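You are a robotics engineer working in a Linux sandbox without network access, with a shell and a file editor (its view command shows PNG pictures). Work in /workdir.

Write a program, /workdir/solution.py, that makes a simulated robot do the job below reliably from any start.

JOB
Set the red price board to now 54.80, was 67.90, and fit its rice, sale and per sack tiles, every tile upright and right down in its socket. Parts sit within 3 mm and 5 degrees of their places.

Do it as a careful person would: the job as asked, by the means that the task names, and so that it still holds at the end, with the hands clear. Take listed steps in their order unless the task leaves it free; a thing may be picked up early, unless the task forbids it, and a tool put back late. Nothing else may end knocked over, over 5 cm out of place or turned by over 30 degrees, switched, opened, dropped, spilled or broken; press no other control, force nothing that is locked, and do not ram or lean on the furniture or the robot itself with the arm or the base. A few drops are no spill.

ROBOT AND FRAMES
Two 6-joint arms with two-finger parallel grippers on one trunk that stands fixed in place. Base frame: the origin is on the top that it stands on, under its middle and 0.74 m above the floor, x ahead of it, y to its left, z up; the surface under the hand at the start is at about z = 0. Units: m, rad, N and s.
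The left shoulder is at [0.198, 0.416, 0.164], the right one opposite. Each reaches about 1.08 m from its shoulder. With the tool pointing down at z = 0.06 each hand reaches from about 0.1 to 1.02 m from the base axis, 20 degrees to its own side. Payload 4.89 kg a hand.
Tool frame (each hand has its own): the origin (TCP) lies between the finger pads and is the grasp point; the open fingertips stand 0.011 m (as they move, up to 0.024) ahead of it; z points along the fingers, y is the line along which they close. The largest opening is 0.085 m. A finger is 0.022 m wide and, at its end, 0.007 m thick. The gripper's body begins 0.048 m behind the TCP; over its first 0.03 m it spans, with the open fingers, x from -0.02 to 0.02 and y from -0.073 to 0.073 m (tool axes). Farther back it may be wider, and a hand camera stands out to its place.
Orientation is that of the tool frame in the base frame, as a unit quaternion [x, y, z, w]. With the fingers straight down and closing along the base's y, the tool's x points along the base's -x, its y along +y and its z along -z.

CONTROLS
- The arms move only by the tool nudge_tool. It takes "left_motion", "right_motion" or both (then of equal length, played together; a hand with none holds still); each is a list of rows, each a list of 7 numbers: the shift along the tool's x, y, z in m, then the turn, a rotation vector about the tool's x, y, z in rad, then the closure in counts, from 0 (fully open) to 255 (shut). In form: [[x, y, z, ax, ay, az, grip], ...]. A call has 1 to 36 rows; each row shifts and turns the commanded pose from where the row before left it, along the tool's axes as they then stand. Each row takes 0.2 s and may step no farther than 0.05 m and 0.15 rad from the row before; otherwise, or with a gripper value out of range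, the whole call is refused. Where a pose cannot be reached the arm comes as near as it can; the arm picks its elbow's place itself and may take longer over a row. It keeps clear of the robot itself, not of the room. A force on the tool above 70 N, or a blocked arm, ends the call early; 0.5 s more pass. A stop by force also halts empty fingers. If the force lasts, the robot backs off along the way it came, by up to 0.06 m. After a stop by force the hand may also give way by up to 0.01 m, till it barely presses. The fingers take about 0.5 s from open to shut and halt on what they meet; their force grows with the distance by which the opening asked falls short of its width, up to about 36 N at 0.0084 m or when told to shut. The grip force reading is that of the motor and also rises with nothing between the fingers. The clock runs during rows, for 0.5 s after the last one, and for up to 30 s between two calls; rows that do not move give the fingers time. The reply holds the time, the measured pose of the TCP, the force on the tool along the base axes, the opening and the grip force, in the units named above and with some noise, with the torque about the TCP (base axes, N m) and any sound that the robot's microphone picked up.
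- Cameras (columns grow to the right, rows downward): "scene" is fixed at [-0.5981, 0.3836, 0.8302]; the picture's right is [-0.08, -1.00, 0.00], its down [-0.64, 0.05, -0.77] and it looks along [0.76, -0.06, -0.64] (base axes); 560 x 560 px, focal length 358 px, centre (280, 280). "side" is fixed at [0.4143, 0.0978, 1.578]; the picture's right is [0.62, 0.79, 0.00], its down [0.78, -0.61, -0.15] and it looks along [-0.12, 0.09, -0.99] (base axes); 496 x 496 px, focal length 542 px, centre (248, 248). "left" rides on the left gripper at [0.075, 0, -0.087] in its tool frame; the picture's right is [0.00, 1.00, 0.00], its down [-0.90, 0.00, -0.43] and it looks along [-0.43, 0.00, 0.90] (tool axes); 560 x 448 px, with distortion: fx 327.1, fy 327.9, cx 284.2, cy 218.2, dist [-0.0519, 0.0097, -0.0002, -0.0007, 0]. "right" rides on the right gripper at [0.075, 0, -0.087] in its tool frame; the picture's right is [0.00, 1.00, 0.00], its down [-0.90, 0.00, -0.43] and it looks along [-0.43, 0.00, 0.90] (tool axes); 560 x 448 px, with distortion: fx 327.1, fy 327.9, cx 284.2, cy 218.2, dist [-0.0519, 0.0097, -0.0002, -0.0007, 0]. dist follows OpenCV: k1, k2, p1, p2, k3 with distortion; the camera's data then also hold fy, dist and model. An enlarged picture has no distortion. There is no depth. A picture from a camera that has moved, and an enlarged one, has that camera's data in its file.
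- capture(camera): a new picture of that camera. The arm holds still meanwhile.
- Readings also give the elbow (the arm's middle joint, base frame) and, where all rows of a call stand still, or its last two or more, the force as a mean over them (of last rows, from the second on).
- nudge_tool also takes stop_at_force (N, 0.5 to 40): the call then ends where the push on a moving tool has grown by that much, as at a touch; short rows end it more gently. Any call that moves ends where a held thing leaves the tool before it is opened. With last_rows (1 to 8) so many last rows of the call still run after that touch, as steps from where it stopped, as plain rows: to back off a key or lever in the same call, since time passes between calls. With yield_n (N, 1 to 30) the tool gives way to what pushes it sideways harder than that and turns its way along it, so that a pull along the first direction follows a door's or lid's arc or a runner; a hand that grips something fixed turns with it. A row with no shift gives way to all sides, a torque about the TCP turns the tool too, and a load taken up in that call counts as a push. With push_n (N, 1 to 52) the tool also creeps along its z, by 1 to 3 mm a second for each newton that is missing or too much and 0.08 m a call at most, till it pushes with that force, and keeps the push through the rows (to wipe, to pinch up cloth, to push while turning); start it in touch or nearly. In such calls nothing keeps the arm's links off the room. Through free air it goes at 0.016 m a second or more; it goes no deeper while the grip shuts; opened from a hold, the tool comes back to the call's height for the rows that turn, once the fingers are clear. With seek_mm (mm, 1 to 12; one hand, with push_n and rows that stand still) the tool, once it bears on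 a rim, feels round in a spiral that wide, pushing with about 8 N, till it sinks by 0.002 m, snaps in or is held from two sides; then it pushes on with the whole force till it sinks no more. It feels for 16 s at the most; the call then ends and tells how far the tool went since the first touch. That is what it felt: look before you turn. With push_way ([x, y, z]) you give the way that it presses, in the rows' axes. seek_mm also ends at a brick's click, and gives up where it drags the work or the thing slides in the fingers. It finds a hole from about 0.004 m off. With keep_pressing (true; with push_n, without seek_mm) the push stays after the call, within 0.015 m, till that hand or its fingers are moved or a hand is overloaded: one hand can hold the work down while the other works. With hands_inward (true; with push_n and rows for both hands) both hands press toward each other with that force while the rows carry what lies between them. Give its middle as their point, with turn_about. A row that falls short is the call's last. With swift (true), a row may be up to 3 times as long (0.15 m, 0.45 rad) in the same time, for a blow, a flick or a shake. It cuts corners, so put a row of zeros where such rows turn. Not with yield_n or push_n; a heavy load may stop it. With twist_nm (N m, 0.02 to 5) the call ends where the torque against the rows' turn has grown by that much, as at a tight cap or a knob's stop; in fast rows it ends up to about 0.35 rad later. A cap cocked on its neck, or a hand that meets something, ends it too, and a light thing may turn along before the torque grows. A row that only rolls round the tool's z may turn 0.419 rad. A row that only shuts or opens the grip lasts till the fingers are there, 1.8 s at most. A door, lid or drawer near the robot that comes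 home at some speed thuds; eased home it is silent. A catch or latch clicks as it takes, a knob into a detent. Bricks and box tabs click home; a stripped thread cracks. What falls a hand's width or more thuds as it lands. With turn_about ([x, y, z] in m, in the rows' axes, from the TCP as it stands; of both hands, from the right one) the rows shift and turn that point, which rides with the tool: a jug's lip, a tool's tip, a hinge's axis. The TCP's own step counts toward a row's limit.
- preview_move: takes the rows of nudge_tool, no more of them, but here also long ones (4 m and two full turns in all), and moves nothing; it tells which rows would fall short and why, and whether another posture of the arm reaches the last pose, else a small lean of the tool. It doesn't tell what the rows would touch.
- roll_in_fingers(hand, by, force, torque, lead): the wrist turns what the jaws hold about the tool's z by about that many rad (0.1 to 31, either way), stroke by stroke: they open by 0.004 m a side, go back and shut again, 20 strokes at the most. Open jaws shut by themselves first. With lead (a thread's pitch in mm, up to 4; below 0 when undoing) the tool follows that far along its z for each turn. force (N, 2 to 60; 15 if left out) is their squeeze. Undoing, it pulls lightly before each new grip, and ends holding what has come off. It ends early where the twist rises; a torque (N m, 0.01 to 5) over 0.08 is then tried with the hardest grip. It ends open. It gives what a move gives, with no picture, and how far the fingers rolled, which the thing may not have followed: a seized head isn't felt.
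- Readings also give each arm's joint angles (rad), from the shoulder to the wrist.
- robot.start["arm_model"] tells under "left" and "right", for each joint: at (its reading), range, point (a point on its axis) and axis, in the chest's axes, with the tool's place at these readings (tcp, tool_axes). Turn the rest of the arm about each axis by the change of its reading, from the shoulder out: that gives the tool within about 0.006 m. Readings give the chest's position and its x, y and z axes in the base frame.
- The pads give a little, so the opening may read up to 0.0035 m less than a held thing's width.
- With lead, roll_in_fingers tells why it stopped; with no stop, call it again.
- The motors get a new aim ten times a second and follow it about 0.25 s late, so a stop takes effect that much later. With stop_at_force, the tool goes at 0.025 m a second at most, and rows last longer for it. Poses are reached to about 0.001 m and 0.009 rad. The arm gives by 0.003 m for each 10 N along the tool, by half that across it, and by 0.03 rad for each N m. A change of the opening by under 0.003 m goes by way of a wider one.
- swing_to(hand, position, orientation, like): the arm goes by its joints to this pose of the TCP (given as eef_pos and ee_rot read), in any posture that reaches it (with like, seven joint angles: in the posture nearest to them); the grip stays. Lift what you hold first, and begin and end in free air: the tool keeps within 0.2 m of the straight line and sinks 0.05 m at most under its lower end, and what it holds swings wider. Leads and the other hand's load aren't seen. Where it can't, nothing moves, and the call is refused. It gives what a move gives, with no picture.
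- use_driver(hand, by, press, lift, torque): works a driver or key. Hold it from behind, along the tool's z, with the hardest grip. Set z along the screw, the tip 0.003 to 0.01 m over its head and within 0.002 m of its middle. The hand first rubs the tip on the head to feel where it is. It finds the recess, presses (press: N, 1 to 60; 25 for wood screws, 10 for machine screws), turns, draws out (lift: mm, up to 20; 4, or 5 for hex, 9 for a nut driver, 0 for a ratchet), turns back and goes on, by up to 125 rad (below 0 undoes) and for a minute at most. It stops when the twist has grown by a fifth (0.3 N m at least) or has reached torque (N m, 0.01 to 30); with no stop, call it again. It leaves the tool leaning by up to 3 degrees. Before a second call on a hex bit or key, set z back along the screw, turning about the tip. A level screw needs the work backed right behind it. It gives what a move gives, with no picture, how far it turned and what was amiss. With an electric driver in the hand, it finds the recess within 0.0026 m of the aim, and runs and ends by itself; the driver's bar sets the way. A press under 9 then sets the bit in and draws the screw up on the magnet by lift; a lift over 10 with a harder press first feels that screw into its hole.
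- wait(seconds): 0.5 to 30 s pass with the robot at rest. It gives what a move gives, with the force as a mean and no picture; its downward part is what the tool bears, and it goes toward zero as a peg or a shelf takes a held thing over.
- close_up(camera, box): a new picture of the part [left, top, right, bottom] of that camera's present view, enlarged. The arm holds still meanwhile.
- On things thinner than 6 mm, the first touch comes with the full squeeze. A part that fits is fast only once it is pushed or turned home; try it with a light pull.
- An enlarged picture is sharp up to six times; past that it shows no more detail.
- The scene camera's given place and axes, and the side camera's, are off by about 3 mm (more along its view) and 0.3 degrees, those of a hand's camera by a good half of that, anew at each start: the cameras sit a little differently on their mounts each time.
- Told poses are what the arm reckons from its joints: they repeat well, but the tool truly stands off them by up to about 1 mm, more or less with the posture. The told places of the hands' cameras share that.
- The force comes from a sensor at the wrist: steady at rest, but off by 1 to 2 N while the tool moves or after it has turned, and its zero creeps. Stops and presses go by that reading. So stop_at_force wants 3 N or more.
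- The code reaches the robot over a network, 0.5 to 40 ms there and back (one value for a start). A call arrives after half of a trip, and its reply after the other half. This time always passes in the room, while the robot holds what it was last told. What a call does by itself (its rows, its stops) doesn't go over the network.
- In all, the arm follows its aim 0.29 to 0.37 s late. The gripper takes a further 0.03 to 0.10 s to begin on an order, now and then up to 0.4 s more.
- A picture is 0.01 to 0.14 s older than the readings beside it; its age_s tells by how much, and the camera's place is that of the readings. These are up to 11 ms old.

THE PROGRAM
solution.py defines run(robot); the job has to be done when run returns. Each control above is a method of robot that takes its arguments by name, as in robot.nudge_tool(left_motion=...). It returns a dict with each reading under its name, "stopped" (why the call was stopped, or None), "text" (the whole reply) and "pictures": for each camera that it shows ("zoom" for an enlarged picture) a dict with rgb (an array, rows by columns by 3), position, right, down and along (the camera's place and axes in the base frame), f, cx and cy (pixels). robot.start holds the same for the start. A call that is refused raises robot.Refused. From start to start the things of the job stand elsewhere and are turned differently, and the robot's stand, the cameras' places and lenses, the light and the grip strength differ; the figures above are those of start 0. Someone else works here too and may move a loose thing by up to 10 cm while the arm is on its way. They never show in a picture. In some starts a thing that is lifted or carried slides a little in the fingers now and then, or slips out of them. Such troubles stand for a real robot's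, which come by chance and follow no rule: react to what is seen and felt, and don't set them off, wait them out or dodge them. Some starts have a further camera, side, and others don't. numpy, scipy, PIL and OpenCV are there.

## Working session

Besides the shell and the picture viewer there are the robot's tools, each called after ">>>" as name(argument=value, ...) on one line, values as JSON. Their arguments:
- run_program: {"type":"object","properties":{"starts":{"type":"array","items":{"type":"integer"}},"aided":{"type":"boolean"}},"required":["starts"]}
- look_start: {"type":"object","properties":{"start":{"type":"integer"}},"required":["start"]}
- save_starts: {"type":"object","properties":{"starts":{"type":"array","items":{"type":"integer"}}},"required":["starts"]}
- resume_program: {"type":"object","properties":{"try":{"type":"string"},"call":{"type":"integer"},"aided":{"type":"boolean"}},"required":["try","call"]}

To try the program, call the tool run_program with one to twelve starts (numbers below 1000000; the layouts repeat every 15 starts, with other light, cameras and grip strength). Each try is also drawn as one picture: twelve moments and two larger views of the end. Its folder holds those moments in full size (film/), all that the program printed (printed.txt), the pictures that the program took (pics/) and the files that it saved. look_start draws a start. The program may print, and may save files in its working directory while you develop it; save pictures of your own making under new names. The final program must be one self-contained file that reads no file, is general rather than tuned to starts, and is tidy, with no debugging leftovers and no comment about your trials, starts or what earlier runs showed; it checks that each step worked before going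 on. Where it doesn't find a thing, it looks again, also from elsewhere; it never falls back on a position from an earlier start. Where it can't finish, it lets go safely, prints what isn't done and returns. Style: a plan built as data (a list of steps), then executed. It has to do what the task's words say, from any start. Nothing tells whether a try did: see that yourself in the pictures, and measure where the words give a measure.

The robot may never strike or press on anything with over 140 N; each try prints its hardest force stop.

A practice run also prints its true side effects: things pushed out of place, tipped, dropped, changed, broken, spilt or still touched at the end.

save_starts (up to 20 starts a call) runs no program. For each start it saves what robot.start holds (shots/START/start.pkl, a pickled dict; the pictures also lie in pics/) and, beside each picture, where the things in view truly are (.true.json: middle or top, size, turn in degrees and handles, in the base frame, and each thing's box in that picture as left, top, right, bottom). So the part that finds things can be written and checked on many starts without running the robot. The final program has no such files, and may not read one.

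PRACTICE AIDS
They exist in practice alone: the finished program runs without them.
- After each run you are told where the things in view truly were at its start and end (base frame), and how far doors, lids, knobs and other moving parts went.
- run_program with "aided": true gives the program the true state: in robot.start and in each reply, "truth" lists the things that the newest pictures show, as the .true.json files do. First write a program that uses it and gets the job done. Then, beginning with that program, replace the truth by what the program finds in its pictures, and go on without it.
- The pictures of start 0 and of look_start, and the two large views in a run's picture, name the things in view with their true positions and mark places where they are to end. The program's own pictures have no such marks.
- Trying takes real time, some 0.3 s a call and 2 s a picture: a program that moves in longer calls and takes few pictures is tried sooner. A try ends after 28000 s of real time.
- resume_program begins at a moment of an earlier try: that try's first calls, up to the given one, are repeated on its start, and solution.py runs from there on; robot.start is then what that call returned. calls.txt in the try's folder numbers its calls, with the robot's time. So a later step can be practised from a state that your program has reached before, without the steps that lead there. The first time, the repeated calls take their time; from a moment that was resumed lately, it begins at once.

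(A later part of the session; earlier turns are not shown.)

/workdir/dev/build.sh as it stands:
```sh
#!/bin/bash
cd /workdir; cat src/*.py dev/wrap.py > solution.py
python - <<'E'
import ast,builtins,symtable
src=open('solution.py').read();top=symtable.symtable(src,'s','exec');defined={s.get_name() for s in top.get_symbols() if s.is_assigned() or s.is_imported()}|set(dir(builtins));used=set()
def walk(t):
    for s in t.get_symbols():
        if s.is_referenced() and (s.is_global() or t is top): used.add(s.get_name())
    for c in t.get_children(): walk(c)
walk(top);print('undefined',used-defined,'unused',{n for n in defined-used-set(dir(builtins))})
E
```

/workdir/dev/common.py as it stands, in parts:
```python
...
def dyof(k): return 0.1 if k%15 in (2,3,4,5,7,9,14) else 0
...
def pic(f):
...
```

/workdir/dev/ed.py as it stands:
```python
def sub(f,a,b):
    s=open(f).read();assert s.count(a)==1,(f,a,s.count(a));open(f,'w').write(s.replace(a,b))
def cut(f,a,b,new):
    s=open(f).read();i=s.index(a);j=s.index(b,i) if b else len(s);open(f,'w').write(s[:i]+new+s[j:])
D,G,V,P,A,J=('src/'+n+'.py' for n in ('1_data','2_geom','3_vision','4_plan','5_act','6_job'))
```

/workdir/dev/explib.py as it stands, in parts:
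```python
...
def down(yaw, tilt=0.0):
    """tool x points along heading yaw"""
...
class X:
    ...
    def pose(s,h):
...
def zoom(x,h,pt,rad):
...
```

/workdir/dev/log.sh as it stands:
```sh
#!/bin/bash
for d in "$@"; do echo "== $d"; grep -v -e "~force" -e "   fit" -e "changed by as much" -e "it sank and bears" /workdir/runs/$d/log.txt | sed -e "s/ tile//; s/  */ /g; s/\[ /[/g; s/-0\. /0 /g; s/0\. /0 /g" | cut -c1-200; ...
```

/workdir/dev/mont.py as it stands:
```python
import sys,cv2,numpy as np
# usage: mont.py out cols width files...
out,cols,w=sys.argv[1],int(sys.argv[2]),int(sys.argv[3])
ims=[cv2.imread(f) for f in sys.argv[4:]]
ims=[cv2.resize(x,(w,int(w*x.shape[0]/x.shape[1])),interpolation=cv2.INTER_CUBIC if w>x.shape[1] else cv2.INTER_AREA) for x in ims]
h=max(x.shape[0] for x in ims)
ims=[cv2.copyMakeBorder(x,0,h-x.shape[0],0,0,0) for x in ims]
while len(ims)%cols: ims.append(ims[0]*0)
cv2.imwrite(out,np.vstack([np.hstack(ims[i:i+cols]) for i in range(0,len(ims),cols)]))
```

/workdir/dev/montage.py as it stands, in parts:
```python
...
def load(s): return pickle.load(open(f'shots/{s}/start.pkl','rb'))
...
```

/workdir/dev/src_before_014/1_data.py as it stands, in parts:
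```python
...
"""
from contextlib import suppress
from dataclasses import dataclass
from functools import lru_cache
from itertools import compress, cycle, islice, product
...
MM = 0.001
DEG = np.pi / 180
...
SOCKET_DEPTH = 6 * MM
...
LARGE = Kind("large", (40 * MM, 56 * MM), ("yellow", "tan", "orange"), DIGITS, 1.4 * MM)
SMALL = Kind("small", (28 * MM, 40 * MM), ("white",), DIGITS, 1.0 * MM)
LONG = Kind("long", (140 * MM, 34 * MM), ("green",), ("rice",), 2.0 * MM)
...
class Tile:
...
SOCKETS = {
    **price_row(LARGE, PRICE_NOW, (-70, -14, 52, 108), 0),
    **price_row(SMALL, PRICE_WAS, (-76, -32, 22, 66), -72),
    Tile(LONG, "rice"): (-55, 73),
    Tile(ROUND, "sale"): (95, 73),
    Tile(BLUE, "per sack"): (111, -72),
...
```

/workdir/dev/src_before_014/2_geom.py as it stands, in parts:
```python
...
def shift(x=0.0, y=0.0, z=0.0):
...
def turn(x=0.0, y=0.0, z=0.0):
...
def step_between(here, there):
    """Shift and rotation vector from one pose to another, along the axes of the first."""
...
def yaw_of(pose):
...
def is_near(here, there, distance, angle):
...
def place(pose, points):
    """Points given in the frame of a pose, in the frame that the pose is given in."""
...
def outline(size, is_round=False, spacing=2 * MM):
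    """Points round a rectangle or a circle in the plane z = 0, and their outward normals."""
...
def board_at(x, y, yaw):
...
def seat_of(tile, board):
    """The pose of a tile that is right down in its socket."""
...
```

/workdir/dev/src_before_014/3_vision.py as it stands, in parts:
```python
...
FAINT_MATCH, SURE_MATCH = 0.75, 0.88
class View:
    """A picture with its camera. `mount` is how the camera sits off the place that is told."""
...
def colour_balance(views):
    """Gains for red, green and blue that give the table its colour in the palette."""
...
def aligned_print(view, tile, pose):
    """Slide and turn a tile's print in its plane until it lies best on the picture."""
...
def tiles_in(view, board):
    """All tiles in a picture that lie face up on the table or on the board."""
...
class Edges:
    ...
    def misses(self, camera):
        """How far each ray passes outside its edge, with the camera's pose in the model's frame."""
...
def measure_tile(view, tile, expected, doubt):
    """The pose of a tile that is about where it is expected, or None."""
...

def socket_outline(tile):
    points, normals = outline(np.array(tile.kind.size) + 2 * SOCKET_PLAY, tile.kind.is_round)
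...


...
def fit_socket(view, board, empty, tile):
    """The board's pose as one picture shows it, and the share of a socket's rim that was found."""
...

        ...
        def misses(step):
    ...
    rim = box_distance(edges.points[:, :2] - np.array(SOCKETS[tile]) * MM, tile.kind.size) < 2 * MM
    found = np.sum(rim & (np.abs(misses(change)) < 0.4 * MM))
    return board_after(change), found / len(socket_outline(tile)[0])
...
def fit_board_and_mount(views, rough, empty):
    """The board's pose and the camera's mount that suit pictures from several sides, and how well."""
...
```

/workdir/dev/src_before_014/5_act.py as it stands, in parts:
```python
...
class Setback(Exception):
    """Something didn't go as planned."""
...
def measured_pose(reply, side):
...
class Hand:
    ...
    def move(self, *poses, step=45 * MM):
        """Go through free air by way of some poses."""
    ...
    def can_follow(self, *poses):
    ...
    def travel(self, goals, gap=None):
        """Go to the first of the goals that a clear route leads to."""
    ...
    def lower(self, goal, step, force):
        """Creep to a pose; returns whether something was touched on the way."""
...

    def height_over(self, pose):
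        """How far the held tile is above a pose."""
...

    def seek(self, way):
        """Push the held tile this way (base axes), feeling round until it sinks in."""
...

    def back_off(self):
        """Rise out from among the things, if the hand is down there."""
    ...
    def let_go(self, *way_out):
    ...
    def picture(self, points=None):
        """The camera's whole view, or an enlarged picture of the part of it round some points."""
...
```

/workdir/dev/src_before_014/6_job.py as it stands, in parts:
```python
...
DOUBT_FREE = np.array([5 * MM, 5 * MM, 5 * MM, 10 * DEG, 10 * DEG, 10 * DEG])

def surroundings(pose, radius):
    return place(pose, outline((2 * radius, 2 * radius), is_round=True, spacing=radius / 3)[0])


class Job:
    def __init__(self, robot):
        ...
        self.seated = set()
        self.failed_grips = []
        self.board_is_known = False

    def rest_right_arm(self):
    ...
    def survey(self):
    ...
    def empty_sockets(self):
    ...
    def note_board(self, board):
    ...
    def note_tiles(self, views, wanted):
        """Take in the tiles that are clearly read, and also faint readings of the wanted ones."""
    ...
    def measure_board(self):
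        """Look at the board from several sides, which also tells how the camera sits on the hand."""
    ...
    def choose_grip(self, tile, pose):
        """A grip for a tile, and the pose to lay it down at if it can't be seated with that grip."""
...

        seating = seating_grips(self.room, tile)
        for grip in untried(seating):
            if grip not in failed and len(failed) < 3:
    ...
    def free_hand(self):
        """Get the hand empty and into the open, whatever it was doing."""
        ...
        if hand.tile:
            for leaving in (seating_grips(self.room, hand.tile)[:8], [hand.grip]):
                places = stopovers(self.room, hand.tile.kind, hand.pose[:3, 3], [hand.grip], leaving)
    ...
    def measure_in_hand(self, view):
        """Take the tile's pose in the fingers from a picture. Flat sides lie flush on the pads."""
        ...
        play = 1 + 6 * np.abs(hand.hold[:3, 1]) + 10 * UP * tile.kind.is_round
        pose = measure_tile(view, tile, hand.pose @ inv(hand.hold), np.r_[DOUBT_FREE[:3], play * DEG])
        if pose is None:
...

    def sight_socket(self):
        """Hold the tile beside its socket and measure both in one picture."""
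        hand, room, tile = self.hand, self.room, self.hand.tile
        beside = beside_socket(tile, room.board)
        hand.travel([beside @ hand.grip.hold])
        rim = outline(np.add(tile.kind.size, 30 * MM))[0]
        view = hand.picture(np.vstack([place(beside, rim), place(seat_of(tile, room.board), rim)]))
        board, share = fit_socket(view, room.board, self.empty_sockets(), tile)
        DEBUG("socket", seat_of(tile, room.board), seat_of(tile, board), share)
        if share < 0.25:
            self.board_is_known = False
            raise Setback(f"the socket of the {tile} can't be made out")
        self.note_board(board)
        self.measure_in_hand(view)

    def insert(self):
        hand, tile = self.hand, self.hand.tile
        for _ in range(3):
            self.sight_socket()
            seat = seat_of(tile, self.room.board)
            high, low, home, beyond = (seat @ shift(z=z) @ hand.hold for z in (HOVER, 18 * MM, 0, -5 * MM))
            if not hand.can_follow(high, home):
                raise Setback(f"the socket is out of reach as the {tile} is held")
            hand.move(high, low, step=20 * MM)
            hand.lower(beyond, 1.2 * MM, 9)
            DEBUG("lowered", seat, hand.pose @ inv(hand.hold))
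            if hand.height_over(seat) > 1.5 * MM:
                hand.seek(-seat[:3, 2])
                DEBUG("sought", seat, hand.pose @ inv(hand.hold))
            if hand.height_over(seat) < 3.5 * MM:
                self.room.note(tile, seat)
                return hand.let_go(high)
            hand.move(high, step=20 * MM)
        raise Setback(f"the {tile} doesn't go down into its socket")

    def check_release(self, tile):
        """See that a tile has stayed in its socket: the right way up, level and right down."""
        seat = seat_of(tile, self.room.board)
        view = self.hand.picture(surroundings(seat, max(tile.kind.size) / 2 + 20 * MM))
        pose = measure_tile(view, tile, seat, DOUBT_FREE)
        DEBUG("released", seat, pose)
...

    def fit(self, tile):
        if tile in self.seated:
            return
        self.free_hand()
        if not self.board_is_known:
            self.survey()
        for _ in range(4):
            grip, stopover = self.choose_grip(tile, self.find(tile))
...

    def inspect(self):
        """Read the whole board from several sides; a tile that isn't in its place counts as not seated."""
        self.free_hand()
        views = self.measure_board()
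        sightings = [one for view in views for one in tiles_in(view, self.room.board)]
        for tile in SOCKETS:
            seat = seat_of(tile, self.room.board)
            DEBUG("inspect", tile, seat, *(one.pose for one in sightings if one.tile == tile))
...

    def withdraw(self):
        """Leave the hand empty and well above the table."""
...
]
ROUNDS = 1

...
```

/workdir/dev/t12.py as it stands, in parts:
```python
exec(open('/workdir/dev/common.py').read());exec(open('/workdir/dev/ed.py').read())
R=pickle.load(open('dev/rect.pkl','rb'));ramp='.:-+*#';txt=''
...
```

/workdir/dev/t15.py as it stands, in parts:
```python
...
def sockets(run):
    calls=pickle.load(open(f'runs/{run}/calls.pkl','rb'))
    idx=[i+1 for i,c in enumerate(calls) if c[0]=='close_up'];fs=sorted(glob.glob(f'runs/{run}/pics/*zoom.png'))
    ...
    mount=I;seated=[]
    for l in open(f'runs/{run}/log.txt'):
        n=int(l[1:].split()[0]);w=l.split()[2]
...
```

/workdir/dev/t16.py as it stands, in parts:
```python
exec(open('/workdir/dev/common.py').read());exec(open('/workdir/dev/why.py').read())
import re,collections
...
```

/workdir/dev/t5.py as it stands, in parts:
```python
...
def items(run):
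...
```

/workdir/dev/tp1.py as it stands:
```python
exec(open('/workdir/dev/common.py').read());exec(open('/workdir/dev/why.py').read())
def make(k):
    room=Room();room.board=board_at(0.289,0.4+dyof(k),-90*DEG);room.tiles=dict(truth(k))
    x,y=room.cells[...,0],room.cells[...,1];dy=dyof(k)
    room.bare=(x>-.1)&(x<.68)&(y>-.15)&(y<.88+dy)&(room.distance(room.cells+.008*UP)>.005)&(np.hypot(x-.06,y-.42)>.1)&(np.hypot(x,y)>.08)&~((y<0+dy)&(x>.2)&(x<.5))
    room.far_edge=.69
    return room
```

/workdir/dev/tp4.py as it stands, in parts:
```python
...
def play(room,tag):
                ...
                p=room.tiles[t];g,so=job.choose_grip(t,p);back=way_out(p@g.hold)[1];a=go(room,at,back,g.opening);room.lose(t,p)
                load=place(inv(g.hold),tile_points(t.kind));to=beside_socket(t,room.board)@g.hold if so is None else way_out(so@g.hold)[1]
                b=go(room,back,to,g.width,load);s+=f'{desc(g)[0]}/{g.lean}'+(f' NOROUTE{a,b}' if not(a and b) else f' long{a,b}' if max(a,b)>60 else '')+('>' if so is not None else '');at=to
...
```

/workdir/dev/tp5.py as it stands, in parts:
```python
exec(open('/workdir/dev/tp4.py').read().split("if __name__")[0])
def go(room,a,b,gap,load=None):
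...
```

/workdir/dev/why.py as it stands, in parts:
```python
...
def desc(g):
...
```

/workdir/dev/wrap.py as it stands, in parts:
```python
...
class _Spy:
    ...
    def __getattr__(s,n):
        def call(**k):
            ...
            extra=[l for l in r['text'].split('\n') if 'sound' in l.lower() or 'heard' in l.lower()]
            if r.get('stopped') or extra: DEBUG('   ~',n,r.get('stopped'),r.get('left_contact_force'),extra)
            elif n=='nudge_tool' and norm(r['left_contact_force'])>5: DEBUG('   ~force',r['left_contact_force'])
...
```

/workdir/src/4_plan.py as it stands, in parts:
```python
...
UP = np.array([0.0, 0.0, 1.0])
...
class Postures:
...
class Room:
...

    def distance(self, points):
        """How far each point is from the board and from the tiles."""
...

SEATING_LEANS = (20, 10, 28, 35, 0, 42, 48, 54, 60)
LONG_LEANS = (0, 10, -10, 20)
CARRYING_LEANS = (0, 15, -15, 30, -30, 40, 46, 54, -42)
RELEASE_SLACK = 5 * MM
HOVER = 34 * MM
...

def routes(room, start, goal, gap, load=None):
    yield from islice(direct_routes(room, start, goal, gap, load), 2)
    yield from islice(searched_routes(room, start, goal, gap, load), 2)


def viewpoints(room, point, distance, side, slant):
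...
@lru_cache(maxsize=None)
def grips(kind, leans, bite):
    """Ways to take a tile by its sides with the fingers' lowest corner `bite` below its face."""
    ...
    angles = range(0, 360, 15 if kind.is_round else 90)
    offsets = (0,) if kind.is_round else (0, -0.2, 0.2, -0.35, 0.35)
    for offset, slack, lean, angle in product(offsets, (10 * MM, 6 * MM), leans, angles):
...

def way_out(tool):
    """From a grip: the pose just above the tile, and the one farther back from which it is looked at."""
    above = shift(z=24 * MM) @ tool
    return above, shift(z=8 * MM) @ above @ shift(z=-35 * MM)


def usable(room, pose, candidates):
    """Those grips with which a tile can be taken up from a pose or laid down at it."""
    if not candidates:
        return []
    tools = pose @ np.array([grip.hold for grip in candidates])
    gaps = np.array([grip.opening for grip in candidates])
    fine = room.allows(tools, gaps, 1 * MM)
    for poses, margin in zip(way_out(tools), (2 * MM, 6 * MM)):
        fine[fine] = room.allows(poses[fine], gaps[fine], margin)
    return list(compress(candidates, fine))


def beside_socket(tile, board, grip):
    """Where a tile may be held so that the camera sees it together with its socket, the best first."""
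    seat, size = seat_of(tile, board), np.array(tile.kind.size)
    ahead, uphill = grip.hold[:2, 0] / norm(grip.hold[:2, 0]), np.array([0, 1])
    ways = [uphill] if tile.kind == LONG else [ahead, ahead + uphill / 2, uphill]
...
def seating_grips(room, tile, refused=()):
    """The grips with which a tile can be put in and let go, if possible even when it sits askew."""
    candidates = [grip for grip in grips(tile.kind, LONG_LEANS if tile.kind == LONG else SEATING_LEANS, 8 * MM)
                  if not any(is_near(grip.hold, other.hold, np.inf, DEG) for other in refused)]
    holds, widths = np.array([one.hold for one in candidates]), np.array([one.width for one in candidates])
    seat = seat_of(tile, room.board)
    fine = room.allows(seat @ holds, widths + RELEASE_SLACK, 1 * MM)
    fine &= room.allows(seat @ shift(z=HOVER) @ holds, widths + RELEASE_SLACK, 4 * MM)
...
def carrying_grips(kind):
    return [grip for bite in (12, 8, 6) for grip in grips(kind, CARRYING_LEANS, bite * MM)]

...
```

```bash
cd /workdir && python - <<'E'
exec(open('dev/ed.py').read())
sub(P,"ahead, uphill = grip.hold[:2, 0] /","ahead, uphill = -grip.hold[:2, 0] /")
sub('dev/tp4.py',"to=beside_socket(t,room.board)@g.hold if so is None","bs=np.array(beside_socket(t,room.board,g))@g.hold;ok=room.allows(bs,g.width,.006,load);s+='' if ok[0] or so is not None else str(ok*1);to=bs[ok.argmax()] if so is None")
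E
time python dev/tp4.py
```

```text
0 6 5:270/20 4:270/20 8:270/20 0:180/20 6:270/42 7:270/30>270/48 9:0/0>270/48 0:180/42 rice:0/10 sale:165/20 per sack:180/35
1 6 5:270/20 4:270/20 8:180/35 0:180/20 6:270/42 7:180/40>270/48 9:270/48 0:270/30>270/48 rice:0/10 sale:180/20 per sack:180/35
2 5 5:0/20 4:270/20 8:270/20 0:270/20 6:270/28 7:270/35 9:270/42 0:0/-30>270/48 rice:0/0 sale:0/20 per sack:270/42
3 4 5:0/20 4:270/20 8:270/20 0:270/20 6:270/28 7:270/35 9:270/42 0:270/48 rice:0/0 sale:210/10 per sack:270/42
4 6 5:0/20 4:270/20 8:270/20 0:270/20 6:270/28 7:0/30>270/35 9:270/42 0:180/30>270/48 rice:0/0 sale:195/20 per sack:90/0>270/42
5 6 5:0/20 4:0/35 8:0/15>270/20 0:270/20 6:270/28 7:0/30>270/35 9:270/42 0:270/48 rice:180/0 sale:0/20 per sack:270/42
6 10 5:270/20 4:270/20 8:0/54>270/20 0:180/20 6:0/0>270/42 7:90/54>270/48 9:90/0>270/48 0:0/0>180/42 rice:0/10 sale:165/20 per sack:180/35
7 6 5:0/20 4:0/35 8:270/20 0:270/20 6:0/0>270/28 7:270/35 9:270/42 0:180/40>270/48 rice:0/0 sale:0/20 per sack:270/42
8 8 5:270/20 4:270/20 8:270/20 0:180/20 6:270/42 7:FAIL[0.089, 0.314]-129 9:270/48 0:270/42 rice:0/10 sale:165/20 per sack:180/35
9 6 5:0/20 4:270/20 8:270/20 0:270/20 6:270/28 7:90/30>270/35 9:180/15>270/42 0:0/40>270/48 rice:0/0 sale:0/20 per sack:270/42
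10 5 5:270/20 4:270/20 8:270/20 0:180/20 6:270/42 7:180/40>270/48 9:270/48 0:180/42 rice:0/10 sale:165/20 per sack:180/35
11 6 5:270/20 4:270/20 8:180/-15>270/20 0:180/20 6:270/42 7:0/15>270/42 9:0/0>270/48 0:180/42 rice:0/10 sale:165/20 per sack:180/35
12 5 5:270/20 4:270/20 8:270/20 0:180/20 6:270/42 7:270/48 9:90/0>270/48 0:180/48 rice:0/10 sale:165/20 per sack:180/35
13 5 5:270/20 4:270/20 8:270/20 0:180/20 6:270/42 7:270/48 9:270/0>270/48 0:270/48 rice:0/10 sale:195/20 per sack:180/35
14 6 5:0/20 4:0/35 8:270/20 0:270/20 6:270/28 7:270/35 9:270/42 0:0/0>270/48 rice:0/0 sale:195/20 per sack:0/0>270/42
real	1m29.462s
user	1m32.104s
sys	0m0.128s
```

```bash
cd /workdir && cat > dev/t23.py <<'E'
exec(open('/workdir/dev/tp1.py').read())
room=make(8);t=Tile(SMALL,'7');p=room.tiles[t];out=[]
for angle,lean,off,bite,slack in product((0,90,180,270),(-60,-54,-42,-30,30,40,46,54,60,66),(0,.2,-.2,.35,-.35,.42,-.42),(6,8,12),(6,10)):
    width,length=t.kind.size if angle%180 else t.kind.size[::-1];slant=np.sin(lean*DEG)*FINGER_WIDTH/2
    hold=turn(z=angle*DEG)@DOWNWARD@shift(slant+off*length,0,bite*MM-abs(slant))@turn(y=lean*DEG)@shift(z=-fingertip(width));T=p@hold
    s=Postures(np.array([T,*way_out(T),T@shift(z=-.015),T@shift(z=-.03)]),width+slack*MM).spare*1e3
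    out.append((round(s[0]),angle,lean,off,bite,slack,s.round().tolist(),bool(room.allows(T,width+slack*MM,.001)[0])))
for o in sorted(out)[::-1][:40]: print(o)
E
python dev/t23.py
```

```text
(6, 270, 66, -0.42, 12, 6, [6.0, -2.0, 26.0, 14.0, 24.0], False)
(6, 270, 60, -0.42, 12, 6, [6.0, -3.0, 24.0, 13.0, 22.0], True)
(6, 270, 54, -0.42, 12, 6, [6.0, -3.0, 23.0, 12.0, 20.0], True)
(6, 90, -54, 0.42, 12, 6, [6.0, -3.0, -1000.0, 12.0, -1000.0], False)
(5, 270, 66, -0.42, 12, 10, [5.0, -3.0, 25.0, 14.0, 24.0], False)
(5, 270, 60, -0.42, 12, 10, [5.0, -3.0, 24.0, 12.0, 22.0], True)
(5, 270, 54, -0.42, 12, 10, [5.0, -3.0, 23.0, 11.0, 19.0], True)
(5, 270, 46, -0.42, 12, 10, [5.0, -4.0, 21.0, 9.0, 16.0], True)
(5, 270, 46, -0.42, 12, 6, [5.0, -3.0, 21.0, 10.0, 17.0], True)
(5, 90, -42, 0.42, 12, 10, [5.0, -4.0, 20.0, 8.0, 15.0], True)
(5, 90, -42, 0.42, 12, 6, [5.0, -3.0, 20.0, 9.0, 15.0], True)
(5, 90, -54, 0.42, 12, 10, [5.0, -3.0, -1000.0, 11.0, -1000.0], False)
(4, 270, 66, -0.35, 12, 6, [4.0, -5.0, 23.0, 12.0, 22.0], False)
(4, 270, 66, -0.42, 8, 6, [4.0, -3.0, 26.0, 13.0, 23.0], True)
(4, 270, 60, -0.35, 12, 6, [4.0, -5.0, 22.0, 11.0, 19.0], True)
(4, 270, 60, -0.42, 8, 6, [4.0, -3.0, 25.0, 12.0, 21.0], True)
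(4, 270, 54, -0.42, 8, 6, [4.0, -3.0, 24.0, 10.0, 19.0], True)
(4, 270, 46, -0.42, 8, 6, [4.0, -3.0, 22.0, 9.0, 16.0], True)
(4, 90, -42, 0.42, 8, 6, [4.0, -3.0, 21.0, 8.0, 15.0], True)
(4, 90, -54, 0.42, 8, 6, [4.0, -3.0, -1000.0, 10.0, -1000.0], False)
(3, 270, 66, -0.35, 12, 10, [3.0, -5.0, 23.0, 11.0, 21.0], False)
(3, 270, 66, -0.42, 8, 10, [3.0, -4.0, 26.0, 12.0, 23.0], True)
(3, 270, 66, -0.42, 6, 10, [3.0, -4.0, 26.0, 12.0, 22.0], True)
(3, 270, 66, -0.42, 6, 6, [3.0, -3.0, 26.0, 12.0, 23.0], True)
(3, 270, 60, -0.35, 12, 10, [3.0, -6.0, 22.0, 10.0, 19.0], True)
(3, 270, 60, -0.42, 8, 10, [3.0, -4.0, 25.0, 11.0, 21.0], True)
(3, 270, 60, -0.42, 6, 6, [3.0, -3.0, 25.0, 11.0, 21.0], True)
(3, 270, 54, -0.35, 12, 10, [3.0, -6.0, 20.0, 9.0, 17.0], True)
(3, 270, 54, -0.35, 12, 6, [3.0, -5.0, 21.0, 9.0, 17.0], True)
(3, 270, 54, -0.42, 8, 10, [3.0, -4.0, 24.0, 10.0, 19.0], True)
(3, 270, 54, -0.42, 6, 6, [3.0, -3.0, 24.0, 10.0, 19.0], True)
(3, 270, 46, -0.35, 12, 6, [3.0, -5.0, 19.0, 7.0, 14.0], True)
(3, 270, 46, -0.42, 8, 10, [3.0, -4.0, 22.0, 8.0, 16.0], True)
(3, 270, 46, -0.42, 6, 6, [3.0, -4.0, 23.0, 8.0, 16.0], True)
(3, 90, -30, 0.42, 12, 10, [3.0, -4.0, 10.0, 5.0, 9.0], True)
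(3, 90, -30, 0.42, 12, 6, [3.0, -3.0, 10.0, 6.0, 10.0], True)
(3, 90, -42, 0.42, 8, 10, [3.0, -4.0, 21.0, 7.0, 14.0], True)
(3, 90, -42, 0.42, 6, 6, [3.0, -4.0, 22.0, 7.0, 14.0], True)
(3, 90, -42, 0.35, 12, 6, [3.0, -5.0, 17.0, 7.0, 13.0], True)
(3, 90, -54, 0.42, 8, 10, [3.0, -4.0, -1000.0, 10.0, -1000.0], False)
```

```bash
cd /workdir && for r in 011_start1 013_start111 013_start112; do dev/log.sh $r | grep -B3 -A4 -e "didn't close" | cut -c1-150; echo; done; python - <<'E'
exec(open('dev/ed.py').read())
cut(P,"def way_out","def beside_socket",'''def way_out(tool):
    """From a grip: the pose just above the tile, and the one farther back from which it is looked at."""
    return [shift(z=up * MM) @ tool @ shift(z=-back * MM) for up, back in ((13, 13), (32, 35))]


def usable(room, pose, candidates):
    """Those grips with which a tile can be taken up from a pose or laid down at it, cramped ones last."""
    if not candidates:
        return []
    tools = pose @ np.array([grip.hold for grip in candidates])
    gaps = np.array([grip.opening for grip in candidates])
    left = np.arange(len(candidates))
    for poses, margin in zip((tools, *way_out(tools)), (1 * MM, 1 * MM, 6 * MM)):
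        left = left[room.allows(poses[left], gaps[left], margin)]
    spare = np.minimum(Postures(tools[left], gaps[left]).spare, 6 * MM)
    return [candidates[number] for number in left[np.argsort(-spare, kind="stable")]]


''')
sub(P,"(0, -0.2, 0.2, -0.35, 0.35)","(0, -0.2, 0.2, -0.4, 0.4)")
E
cat > dev/tp6.py <<'E'
exec(open('/workdir/dev/tp1.py').read())
rng=np.random.default_rng(int(sys.argv[1]));fails=[];N=0;t0=time.time()
while N<int(sys.argv[2]):
    k=rng.integers(15);room=make(k);order=list(SOCKETS);i=rng.integers(11);t=order[i]
    for o in order[:i]: room.tiles[o]=seat_of(o,room.board)
    p=room.tiles.pop(t);a=rng.uniform(0,6.28);d=rng.uniform(.03,.1);p=shift(d*np.cos(a),d*np.sin(a))@p@turn(z=rng.uniform(-.5,.5))
    pts=place(p,outline(t.kind.size,t.kind.is_round)[0])-.008*UP
    if room.distance(pts).min()<.008 or np.hypot(pts[:,0]-.06,pts[:,1]-.42).min()<.085 or np.hypot(pts[:,0],pts[:,1]).min()<.06 or pts[:,0].min()<-.09: continue
    room.tiles[t]=p;N+=1
    job=Job.__new__(Job);job.room=room;job.failed_grips=[];job.refused={o:[] for o in SOCKETS}
    try: job.choose_grip(t,p)
    except Setback: fails.append((k,i,p));print(k,t,p[:2,3].round(3).tolist(),round(yaw_of(p)/DEG),'r',round(np.hypot(p[0,3]-.06,p[1,3]-.42),3),'clear',round(room.distance(pts).min()*1e3),len(usable(room,p,carrying_grips(t.kind))),flush=True)
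print(len(fails),'of',N,time.time()-t0);pickle.dump(fails,open(f'dev/fails{sys.argv[1]}.pkl','wb'))
E
export OMP_NUM_THREADS=1; python dev/tp6.py 1 500 > /tmp/f1.txt & python dev/tp4.py; wait; cat /tmp/f1.txt
```

```text
[19 33s] grip large '5' G(270,20,5) False
[21 42s] examine large '5' @[423.8 628.5 16. ]/-65/0 [-0.5 1.3 0 0 0 -0.1] [-0.7 1.8 0 0 0 0.2] 0.68
[24 48s] gap -11.60
[26 52s] >>> fit the large '5': the fingers didn't close on the large '5' tile
[26 52s] grip large '5' G(270,28,5) False
[28 54s] >>> fit the large '5': the large '5' tile is no longer where it was
[30 56s] grip large '5' G(270,28,5) False
[32 60s] examine large '5' @[414.2 702.1 16. ]/-69/0 [0.8 -0.2 0 0 0 0.1] [1.4 0.1 0 0 0 0.4] 0.64

[26 33s] grip large '5' G(270,20,5) False
[30 49s] examine large '5' @[306.5 720.9 16. ]/149/0 [1.2 2.8 0 0 0 0 ]
[34 56s] gap -11.60
[36 59s] >>> Trying to fit the large '5': the fingers didn't close on the large '5' tile
[40 68s] search large '5' @[301.2 667.7 16. ]/153/0
[40 68s] grip large '5' G(0,0,5) True
[43 72s] examine large '5' @[301.2 667.7 16. ]/153/0 [0.5 0.6 0 0 0 0 ]
[52 93s] laid @[432.5 777.5 16. ]/0/0 [1.1 -0.1 -0.4 0.1 0 -0.1]

[370 576s] grip round 'sale' G(0,20,5) False
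[373 582s] examine round 'sale' @[466. 296.7 16. ]/143/0 [0.3 0.5 0 0 0 0.2]
[377 588s] gap -11.90
[379 591s] >>> Trying to fit the round 'sale': the fingers didn't close on the round 'sale' tile
[382 594s] search round 'sale' @[467.9 375.7 16. ]/149/0
[382 594s] grip round 'sale' G(0,20,5) False
[385 597s] examine round 'sale' @[467.9 375.7 16. ]/149/0 [0.2 0.1 0 0 0 -0.2]
[393 611s] socket @[356.5 405.8 92.8]/-90/20 [-0.4 -0.5 -0.2 -0.1 0 0 ] 0.83

0 6 5:270/20 4:270/20 8:270/20 0:180/20 6:270/42 7:270/30>270/48 9:0/0>270/48 0:180/42 rice:0/10 sale:165/20 per sack:180/35
1 6 5:270/20 4:270/20 8:180/35 0:180/20 6:270/42 7:180/40>270/48 9:270/48 0:270/30>270/48 rice:0/10 sale:180/20 per sack:180/35
2 5 5:0/20 4:270/20 8:270/20 0:270/20 6:270/28 7:270/35 9:270/42 0:0/-30>270/48 rice:0/0 sale:0/20 per sack:270/42
3 4 5:0/20 4:270/20 8:270/20 0:270/20 6:270/28 7:270/35 9:270/42 0:270/48 rice:0/0 sale:210/10 per sack:270/42
4 6 5:0/20 4:270/20 8:270/20 0:270/20 6:270/28 7:0/30>270/35 9:270/42 0:180/40>270/48 rice:0/0 sale:195/20 per sack:90/0>270/42
5 6 5:0/20 4:0/35 8:0/15>270/20 0:270/20 6:270/28 7:0/30>270/35 9:270/42 0:270/48 rice:180/0 sale:0/20 per sack:270/42
6 10 5:270/20 4:270/20 8:0/54>270/20 0:180/20 6:0/0>270/42 7:90/54>270/48 9:270/0>270/48 0:0/0>180/42 rice:0/10 sale:165/20 per sack:180/35
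7 6 5:0/20 4:0/35 8:270/20 0:270/20 6:0/0>270/28 7:270/35 9:270/42 0:270/48 rice:0/0 sale:0/20 per sack:270/42
8 5 5:270/20 4:270/20 8:270/20 0:180/20 6:270/42 7:270/48 9:0/0>270/48 0:270/42 rice:0/10 sale:165/20 per sack:180/35
9 6 5:0/20 4:270/20 8:270/20 0:270/20 6:270/28 7:90/30>270/35 9:180/30>270/42 0:0/40>270/48 rice:0/0 sale:0/20 per sack:270/42
10 5 5:270/20 4:270/20 8:270/20 0:180/20 6:270/42 7:180/40>270/48 9:270/48 0:180/42 rice:0/10 sale:165/20 per sack:180/35
11 7 5:270/20 4:270/20 8:180/-15>270/28 0:180/20 6:270/42 7:0/15>270/42 9:0/0>270/48 0:180/42 rice:0/10 sale:165/20 per sack:180/35
12 5 5:270/20 4:270/20 8:270/20 0:180/20 6:270/42 7:270/48 9:90/0>270/48 0:180/48 rice:0/10 sale:165/20 per sack:180/35
13 5 5:270/20 4:270/20 8:270/20 0:180/20 6:270/42 7:270/48 9:270/0>270/48 0:270/48 rice:0/10 sale:195/20 per sack:180/35
14 6 5:0/20 4:0/35 8:270/20 0:270/20 6:270/28 7:270/35 9:270/42 0:0/0>270/48 rice:0/0 sale:195/20 per sack:0/0>270/42
0 of 500 253.96111536026
```

```bash
cd /workdir && cat > dev/t24.py <<'E'
exec(open('/workdir/dev/common.py').read())
import re
np.set_printoptions(precision=1)
for run in sys.argv[1:]:
    c=pickle.load(open(f'runs/{run}/calls.pkl','rb'));print(run)
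    for l in open(f'runs/{run}/log.txt'):
        n=int(l[1:].split()[0]);w=l.split()[2]
        if w=='grip': g=l.split('grip')[1].replace('tile','').replace('False','').strip()
        if w=='lowered':
            m=re.search(r'@\[(.*?)\]/(.*?)/(\d+) \[(.*?)\]',l);R=(turn(z=float(m[2])*DEG)@turn(x=20*DEG))[:3,:3];e=np.array(m[4].split(),float)
            a,b=measured_pose(c[n-2][2],'left'),measured_pose(c[n-1][2],'left')
            tip=[0,0,.02];d=R.T@(place(a,tip)-place(b,tip))*1e3
            print(f'{g:32}','at low',e[:3]+d,'end',e[:3],'F',R.T@c[n-1][2]['left_contact_force'],'T',R.T@c[n-1][2]['left_torque']*100)
E
python dev/t24.py 013_start111 013_start113
```

```text
013_start111
large '5'  G(270,20,5)           at low [ 0.2  0.2 18.6] end [-0.1 -0.2  0.2] F [-0.9 -0.6  1.1] T [14.  -7.9  1.8]
large '4'  G(270,28,5)           at low [-0.5 -0.4 18.2] end [-0.5 -0.1  1.3] F [ 0.2 -0.2  1.9] T [-15.    6.6  -2.4]
large '8'  G(270,20,5)           at low [ 0.2 -0.3 17.5] end [ 0.2 -0.3  4.8] F [ 0.1 -1.2 -0.3] T [-5.   2.7 -4.2]
large '8'  G(270,20,5)           at low [ 0.3 -0.6 18.2] end [0.2 0.  1.2] F [-0.2 -0.6  0.7] T [ 3.1  3.7 -1.3]
large '0'  G(180,20,5)           at low [ 0.4  0.8 16.7] end [0.2 0.6 4.9] F [-1.6 -0.6 -0.8] T [-0.8  8.  -7.2]
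small '6'  G(270,35,5)           at low [ 0.1 -0.3 18. ] end [-0.3 -0.7 -0.1] F [0.1 0.  0.9] T [-15.8   5.5  -4.1]
small '7'  G(270,48,5)           at low [ 0.3 -0.2 17.9] end [ 0.2 -0.3  0.8] F [-0.2 -0.4  0.8] T [ 5.2  6.1 -3.3]
small '9'  G(270,48,5)           at low [ 0.8  0.  18.7] end [ 0.3 -0.2  6.3] F [-0.7 -0.5  0.4] T [ 7.9 -3.7  2.4]
small '0'  G(180,42,5)           at low [ 0.4 -0.3 17.8] end [0.5 0.1 2.7] F [-0.1  0.9  1.4] T [ 5.9 -3.7 -0.8]
long 'rice'  G(0,10,5)           at low [ 0.2 -0.1 17.6] end [-0.1  0.3 -0.5] F [-0.2  0.2  0.7] T [1.1 3.5 0.9]
round 'sale'  G(150,20,5)        at low [-0.3 -0.6 18.1] end [-0.3  0.2  0.7] F [-0.1  0.2  0.5] T [-0.1 -2.8  1. ]
blue 'per sack'  G(180,28,5)     at low [-0.2  0.1 17.4] end [ 0.1 -0.2  0. ] F [ 0.6 -0.2  1.3] T [ 6.9 -5.1 -4.5]
013_start113
large '5'  G(270,20,5)           at low [ 0.4 -0.4 18. ] end [-0.3  0.3  0.2] F [-0.8  0.5  1.2] T [ 1.  -2.2 -0.3]
large '4'  G(270,20,5)           at low [ 0.1  0.1 18.2] end [-0.3  0.2  0.5] F [-0.1 -0.4  0.7] T [-8.   5.6 -2.1]
large '8'  G(270,20,5)           at low [ 0.2  0.2 18.3] end [-0.2  0.3  0.7] F [-0.3 -0.5  1.5] T [-9.   2.5 -2. ]
large '0'  G(180,20,5)           at low [-0.7  0.2 18.5] end [0.2 0.8 5.5] F [-0.6 -0.4  0.9] T [-0.   0.1  3.2]
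small '6'  G(270,42,5)           at low [-0.3  0.7 18. ] end [-0.6 -0.2 -0.4] F [ 0.3 -1.2  1.2] T [-5.   0.4 -2.3]
small '9'  G(270,48,5)           at low [ 0.5  0.3 18.2] end [0.5 0.2 0.4] F [ 0.1 -0.3  1.7] T [ 6.2  4.4 -4.8]
small '0'  G(270,42,5)           at low [-0.2  0.5 18.3] end [-0.1  0.4  0.5] F [-0.6 -0.1  0.3] T [-2.2 -5.8  4.2]
long 'rice'  G(0,10,5)           at low [-0.6 -0.8 18.9] end [-0.5  0.3 -0.9] F [-0.8 -0.8 -0.1] T [11.7 -7.   2.5]
round 'sale'  G(150,20,5)        at low [-0.  -0.5 18.3] end [0.2 0.1 0.9] F [-0.4  1.3  1.3] T [-1.1 -5.   0.8]
blue 'per sack'  G(180,28,5)     at low [-0.  -0.6 17.8] end [0.5 0.  0.1] F [-0.1  0.6  0.7] T [-0.1 -5.   0.8]
```

```bash
cd /workdir && cat > dev/t25.py <<'E'
exec(open('/workdir/dev/tp1.py').read())
run='013_start113';fs0=sorted(glob.glob(f'runs/{run}/pics/*left.png'))[1:6];g=colour_balance([View(pic(f),I,one) for f in fs0])
room=make(8);room.board=board_at(.2894,.3984,-89.7*DEG)
for o in list(SOCKETS)[:3]: room.tiles[o]=seat_of(o,room.board)
v=View(pic(f'runs/{run}/pics/122_left.png'),I,g)
for s in tiles_in(v,room.board): print(s.tile,s.pose[:3,3],round(s.match,2))
t=Tile(LARGE,'0');p=[s for s in tiles_in(v,room.board) if s.tile==t][0].pose;room.note(t,p)
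print([desc(g) for g in usable(room,p,seating_grips(room,t))],len(usable(room,p,carrying_grips(t.kind))))
# every tile re-gripped from a full board, perched 1.5 mm aside
for k in (0,2):
  for t in SOCKETS:
    r=[]
    for dx,dy in ((1.5,0),(-1.5,0),(0,1.5),(0,-1.5)):
        room=make(k)
        for o in SOCKETS: room.tiles[o]=seat_of(o,room.board)
        p=room.tiles[t]=room.tiles[t]@shift(dx*MM,dy*MM,.003)@turn(np.sign(dy)*.006/t.kind.size[1],-np.sign(dx)*.006/t.kind.size[0])
        r.append((len(usable(room,p,seating_grips(room,t))),len(usable(room,p,carrying_grips(t.kind)))))
    room.tiles.pop(t);print(k,t,len(seating_grips(room,t)),r)
E
python dev/t25.py
```

```text
small '1' tile [0.28 0.2  0.02] 0.98
small '0' tile [0.25 0.12 0.02] 0.99
small '6' tile [0.32 0.12 0.02] 0.98
small '2' tile [0.28 0.05 0.02] 0.98
round 'sale' tile [0.45 0.2  0.02] 0.96
blue 'per sack' tile [0.39 0.06 0.02] 0.97
large '0' tile [0.29 0.29 0.07] 0.97
large '4' tile [0.29 0.41 0.07] 0.98
large '5' tile [0.29 0.46 0.07] 0.98
large '8' tile [0.29 0.34 0.07] 0.95
[] 378
0 large '5' tile 26 [(4, 219), (2, 143), (26, 195), (26, 250)]
0 large '4' tile 26 [(4, 139), (2, 185), (26, 179), (26, 240)]
0 large '8' tile 30 [(8, 222), (14, 253), (22, 251), (26, 322)]
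0 large '0' tile 58 [(20, 317), (26, 369), (30, 246), (32, 294)]
0 small '6' tile 8 [(0, 53), (0, 42), (6, 84), (8, 141)]
0 small '7' tile 12 [(0, 34), (0, 44), (12, 62), (12, 120)]
0 small '9' tile 12 [(2, 32), (6, 121), (6, 63), (12, 154)]
0 small '0' tile 28 [(4, 60), (16, 189), (4, 109), (12, 226)]
0 long 'rice' tile 28 [(28, 322), (28, 297), (0, 63), (0, 260)]
0 round 'sale' tile 108 [(46, 568), (50, 619), (36, 398), (40, 624)]
0 blue 'per sack' tile 16 [(4, 145), (14, 246), (0, 80), (10, 169)]
2 large '5' tile 68 [(30, 383), (26, 300), (38, 373), (38, 378)]
2 large '4' tile 36 [(16, 317), (10, 236), (28, 277), (30, 300)]
2 large '8' tile 26 [(0, 154), (2, 140), (26, 179), (26, 220)]
2 large '0' tile 26 [(4, 149), (12, 217), (24, 195), (26, 270)]
2 small '6' tile 34 [(14, 285), (2, 178), (16, 255), (20, 317)]
2 small '7' tile 10 [(14, 213), (0, 74), (6, 159), (10, 245)]
2 small '9' tile 8 [(0, 56), (0, 42), (6, 84), (8, 149)]
2 small '0' tile 12 [(0, 34), (0, 44), (12, 62), (12, 130)]
2 long 'rice' tile 58 [(58, 228), (58, 228), (0, 93), (0, 256)]
2 round 'sale' tile 94 [(36, 509), (36, 437), (36, 376), (40, 584)]
2 blue 'per sack' tile 16 [(2, 34), (10, 92), (2, 26), (16, 140)]
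```

```bash
cd /workdir && python - <<'E'
exec(open('dev/ed.py').read())
sub(D,"from contextlib import suppress\n","from contextlib import suppress\nfrom copy import copy\n")
sub(P,'''    def distance(self, points):''','''    def without(self, tile):
        room = copy(self)
        room.tiles = {other: pose for other, pose in self.tiles.items() if other != tile}
        return room

    def distance(self, points):''')
sub(P,"def grips(kind, leans, bite):","def grips(kind, leans, bite, offsets):")
sub(P,'''    offsets = (0,) if kind.is_round else (0, -0.2, 0.2, -0.4, 0.4)
''','''    offsets = (0,) if kind.is_round else offsets
''')
sub(P,'''    candidates = [grip for grip in grips(tile.kind, LONG_LEANS if tile.kind == LONG else SEATING_LEANS, 8 * MM)
''','''    leans = LONG_LEANS if tile.kind == LONG else SEATING_LEANS
    candidates = [grip for grip in grips(tile.kind, leans, 8 * MM, OFFSETS[:3])
''')
sub(P,"    seat = seat_of(tile, room.board)\n    fine = room.allows(seat @ holds","    room, seat = room.without(tile), seat_of(tile, room.board)\n    fine = room.allows(seat @ holds")
sub(P,"CARRYING_LEANS, bite * MM)","CARRYING_LEANS, bite * MM, OFFSETS)")
sub(P,"RELEASE_SLACK = ","OFFSETS = (0, -0.2, 0.2, -0.4, 0.4)\nRELEASE_SLACK = ")
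sub(P,"SEATING_LEANS = ","# The tool's lean (degrees) and its offset from a tile's middle (shares of its length), the best first.\nSEATING_LEANS = ")
cut(A,"    def seek(self","    def back_off","")
sub(V,"found = np.sum(rim & (np.abs(misses(change)) < 0.4 * MM))","found = np.sum(rim & (np.abs(misses(change)) < 0.8 * MM))")
sub(V,'''def socket_outline(tile):''','''def sits_at(views, tile, seat):
    """Do the lines of sight to a tile's upright print, from two or more sides, meet at its seat?"""
    sightings = [(aligned_print(view, tile, seat), view) for view in views]
    lines = [place(inv(seat), [one.pose[:3, 3], view.pose[:3, 3]]) for one, view in sightings
             if one.match > FAINT_MATCH and is_near(seat, one.pose, 5 * MM, 4 * DEG)]
    if len(lines) < 2:
        return False
    slopes = np.array([(eye - hit)[:2] / eye[2] for hit, eye in lines])
    system = np.c_[np.tile(np.eye(2), (len(lines), 1)), -slopes.ravel()]
    x, y, height = np.linalg.lstsq(system, np.ravel([hit[:2] for hit, _ in lines]), rcond=None)[0]
    DEBUG("sits", tile, len(lines), np.array([x, y, height]) / MM)
    return np.hypot(x, y) < 2.5 * MM and abs(height) < 1.8 * MM


def socket_outline(tile):''')
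sub(J,'''

def surroundings''','''
# Where a tile is tried, one place after another, while it comes down on its socket's rim.
PECKS = np.array([(0, 0), (0, -0.8), (0, 0.8), (-0.8, 0), (0.8, 0), (-0.9, -0.9), (0.9, -0.9), (0.9, 0.9),
                  (-0.9, 0.9), (0, -1.7), (0, 1.7), (-1.7, 0), (1.7, 0)]) * MM


def surroundings''')
sub(J,"        self.failed_grips = []\n","        self.failed_grips = []\n        self.refused = {tile: [] for tile in SOCKETS}\n")
sub(J,"seating = seating_grips(self.room, tile)\n","seating = seating_grips(self.room, tile, self.refused[tile])\n")
sub(J,"            for leaving in (seating_grips(self.room, hand.tile)[:8], [hand.grip]):","            seating = seating_grips(self.room, hand.tile, self.refused[hand.tile])\n            for leaving in (seating[:8], [hand.grip]):")
cut(J,"    def sight_socket","    def fit(self",'''    def sight_socket(self):
        """Hold the tile beside its socket and measure both in one picture."""
        hand, room, tile = self.hand, self.room, self.hand.tile
        hand.travel([pose @ hand.grip.hold for pose in beside_socket(tile, room.board, hand.grip)])
        rim = outline(np.add(tile.kind.size, 30 * MM))[0]
        view = hand.picture(np.vstack([place(hand.tile_pose(), rim), place(seat_of(tile, room.board), rim)]))
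        board, share = fit_socket(view, room.board, self.empty_sockets(), tile)
        DEBUG("socket", seat_of(tile, room.board), seat_of(tile, board), share)
        if share < 0.25:
            self.board_is_known = False
            raise Setback(f"the socket of the {tile} can't be made out")
        self.note_board(board)
        self.measure_in_hand(view)

    def feel_for_socket(self, seat):
        """Lower the held tile until it touches, lifting it off the rim for each new try; is it in?"""
        hand = self.hand
        for x, y in PECKS:
            hand.move(seat @ shift(x, y, SOCKET_DEPTH + 7 * MM) @ hand.hold, step=10 * MM)
            hand.lower(seat @ shift(x, y, -5 * MM) @ hand.hold, 1.2 * MM, 8)
            DEBUG("lowered", seat, hand.tile_pose())
            if step_between(seat, hand.tile_pose())[2] < 3.5 * MM:
                return True
        return False

    def insert(self):
        hand, tile = self.hand, self.hand.tile
        for _ in range(3):
            self.sight_socket()
            seat = seat_of(tile, self.room.board)
            hover = seat @ shift(z=HOVER) @ hand.hold
            if not hand.can_follow(hover, seat @ hand.hold):
                self.refused[tile] = [hand.grip]
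                raise Setback(f"the socket is out of reach as the {tile} is held")
            hand.move(hover, step=20 * MM)
            if self.feel_for_socket(seat):
                self.room.note(tile, seat)
                return hand.let_go(hover)
            hand.move(hover, step=20 * MM)
        raise Setback(f"the {tile} doesn't go down into its socket")

    def check_release(self, tile):
        """See that a tile has stayed in its socket: the right way up, level and right down."""
        seat = seat_of(tile, self.room.board)
        view = self.hand.picture(surroundings(seat, max(tile.kind.size) / 2 + 20 * MM))
        pose = measure_tile(view, tile, seat, DOUBT_FREE)
        DEBUG("released", seat, pose)
        self.seated.add(tile)
        if pose is None or not is_near(seat, pose, 2.5 * MM, 4.5 * DEG):
            self.read_board()
        if tile not in self.seated:
            raise Setback(f"the {tile} doesn't sit right down in its socket")

    def read_board(self):
        """Look at the board from several sides to learn which tiles sit in their sockets."""
        views = self.measure_board()
        seated = {tile for tile in SOCKETS if sits_at(views, tile, seat_of(tile, self.room.board))}
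        for tile in self.seated - seated:
            self.room.lose(tile, seat_of(tile, self.room.board))
        self.seated = seated
        self.note_tiles(views, wanted=())

''')
cut(J,"    def inspect","    def withdraw",'''    def inspect(self):
        self.get_ready()
        self.read_board()
        if self.empty_sockets():
            raise Setback("not in place: " + ", ".join(map(str, self.empty_sockets())))

''')
sub(J,'''    def fit(self, tile):
        if tile in self.seated:
            return
        self.free_hand()
        if not self.board_is_known:
            self.survey()
''','''    def get_ready(self):
        self.free_hand()
        if not self.board_is_known:
            self.survey()

    def fit(self, tile):
        if tile in self.seated:
            return
        self.get_ready()
''')
sub(J,"pose = measure_tile(view, tile, hand.pose @ inv(hand.hold),","pose = measure_tile(view, tile, hand.tile_pose(),")
sub(J,"ROUNDS = 1","ROUNDS = 2")
cut(A,"    def height_over","    def back_off",'''    def tile_pose(self):
        return self.pose @ inv(self.hold)

''')
sub(P,'''def routes(room, start, goal, gap, load=None):
    yield from islice(direct_routes(room, start, goal, gap, load), 2)
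    yield from islice(searched_routes(room, start, goal, gap, load), 2)
''','''def routes(room, start, goal, gap, load=None):
    if room.allows(goal, gap, 3 * MM, load)[0]:
        yield from islice(direct_routes(room, start, goal, gap, load), 2)
        yield from islice(searched_routes(room, start, goal, gap, load), 2)
''')
sub('dev/tp4.py',"job.failed_grips=[];","job.failed_grips=[];job.refused={o:[] for o in SOCKETS};")
E
dev/build.sh; cat > dev/t26.py <<'E'
exec(open('/workdir/dev/common.py').read())
for run in sys.argv[1:]:
    fs0=sorted(glob.glob(f'runs/{run}/pics/*left.png'))[1:6];g=colour_balance([View(pic(f),I,one) for f in fs0])
    vs=[View(pic(f),I,g) for f in sorted(glob.glob(f'runs/{run}/pics/*zoom.png'))[-3:]]
    b,m,q=fit_board_and_mount(vs,board_at(.291,.4+dyof(int(run.split('t')[-1])),-89*DEG),[])
    def DEBUG(*a): print(a[1].mark,*a[2:],end='; ')
    print(q,[int(sits_at(vs,t,seat_of(t,b))) for t in SOCKETS])
E
python dev/t26.py 013_start106 013_start111 013_start112 013_start113; OMP_NUM_THREADS=1 python - <<'E'
__name__='x';exec(open('/workdir/dev/tp4.py').read())
for k in (8,6,7): play(make(k),k)
E
```

```text
undefined set() unused {'_tb'}
5 3 [-0.07 -0.37  0.32]; 4 3 [ 0.3  -0.46  0.29]; 8 3 [ 0.22 -0.52  0.22]; 0 3 [ 0.21 -0.45  0.44]; 6 3 [ 0.2  -0.47  0.3 ]; 7 3 [ 0.29 -0.46  0.29]; 9 3 [ 0.21 -0.46  0.34]; 0 3 [-0.19 -0.44  0.36]; rice 3 [-0.49 -0.16  0.42]; sale 3 [ 0.1  -0.35  0.74]; per sack 2 [ 0.29 -0.18  0.9 ]; 0.8830645161290323 [1, 1, 1, 1, 1, 1, 1, 1, 1, 1, 1]
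5 3 [ 0.26 -0.4   0.32]; 4 3 [-0.09 -0.51  0.13]; 8 3 [ 0.27 -0.64 -0.22]; 0 3 [-0.28 -0.59 -0.18]; 6 3 [ 0.09 -0.49  0.23]; 7 3 [ 0.38 -0.5   0.12]; 9 3 [-0.22 -0.56 -0.01]; 0 3 [ 0.22 -0.62 -0.08]; rice 3 [ 0.29 -0.19  0.49]; sale 3 [-0.2  -0.39  0.08]; per sack 2 [-0.1  -0.42  0.18]; 0.8467741935483871 [1, 1, 1, 1, 1, 1, 1, 1, 1, 1, 1]
5 3 [-0.44 -0.45  0.19]; 4 3 [ 0.19 -0.48  0.16]; 8 3 [-0.31 -0.44  0.42]; 0 3 [-0.11 -0.49  0.32]; 6 3 [-0.48 -0.53  0.17]; 7 3 [-0.35 -0.48  0.16]; 0 3 [ 0.21 -0.5   0.19]; rice 3 [ 0.25 -0.22  0.43]; sale 3 [ 0.36 -0.35  0.69]; per sack 3 [ 0.36 -0.48  0.41]; 0.8602150537634409 [1, 1, 1, 1, 1, 1, 0, 1, 1, 1, 1]
5 3 [-0.09 -0.39  0.21]; 4 3 [ 0.02 -0.47  0.28]; 8 3 [-0.07 -0.48  0.28]; 0 3 [-0.19 -0.16  0.63]; 6 3 [-0.52 -0.45  0.33]; 9 3 [-0.53 -0.38  0.49]; 0 3 [ 0.21 -0.37  0.64]; rice 3 [ 0.17 -0.16  0.22]; sale 3 [ 0.32 -0.33  0.69]; per sack 2 [-0.1   0.03  1.17]; 0.8897849462365591 [1, 1, 1, 1, 1, 0, 1, 1, 1, 1, 1]
8 6 5:270/20 4:180/40>270/20 8:270/20 0:180/20 6:270/42 7:270/54>270/48 9:0/0>270/48 0:270/42 rice:0/10 sale:165/20 per sack:180/35
6 8 5:270/20 4:270/20 8:0/54>270/20 0:180/20 6:0/0>270/42 7:90/54>270/48 9:270/0>270/48 0:0/0>180/42 rice:0/10 sale:165/20 per sack:180/35
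7 4 5:0/20 4:0/35 8:270/20 0:270/20 6:0/0>270/28 7:270/35 9:270/42 0:180/40>270/48 rice:0/0 sale:0/20 per sack:270/42
```

```bash
cd /workdir && python dev/mont.py view/a.png 3 560 $(ls runs/013_start106/pics/*zoom.png | tail -3) $(ls runs/013_start112/pics/*zoom.png | tail -3)
```

```text
(no output)
```

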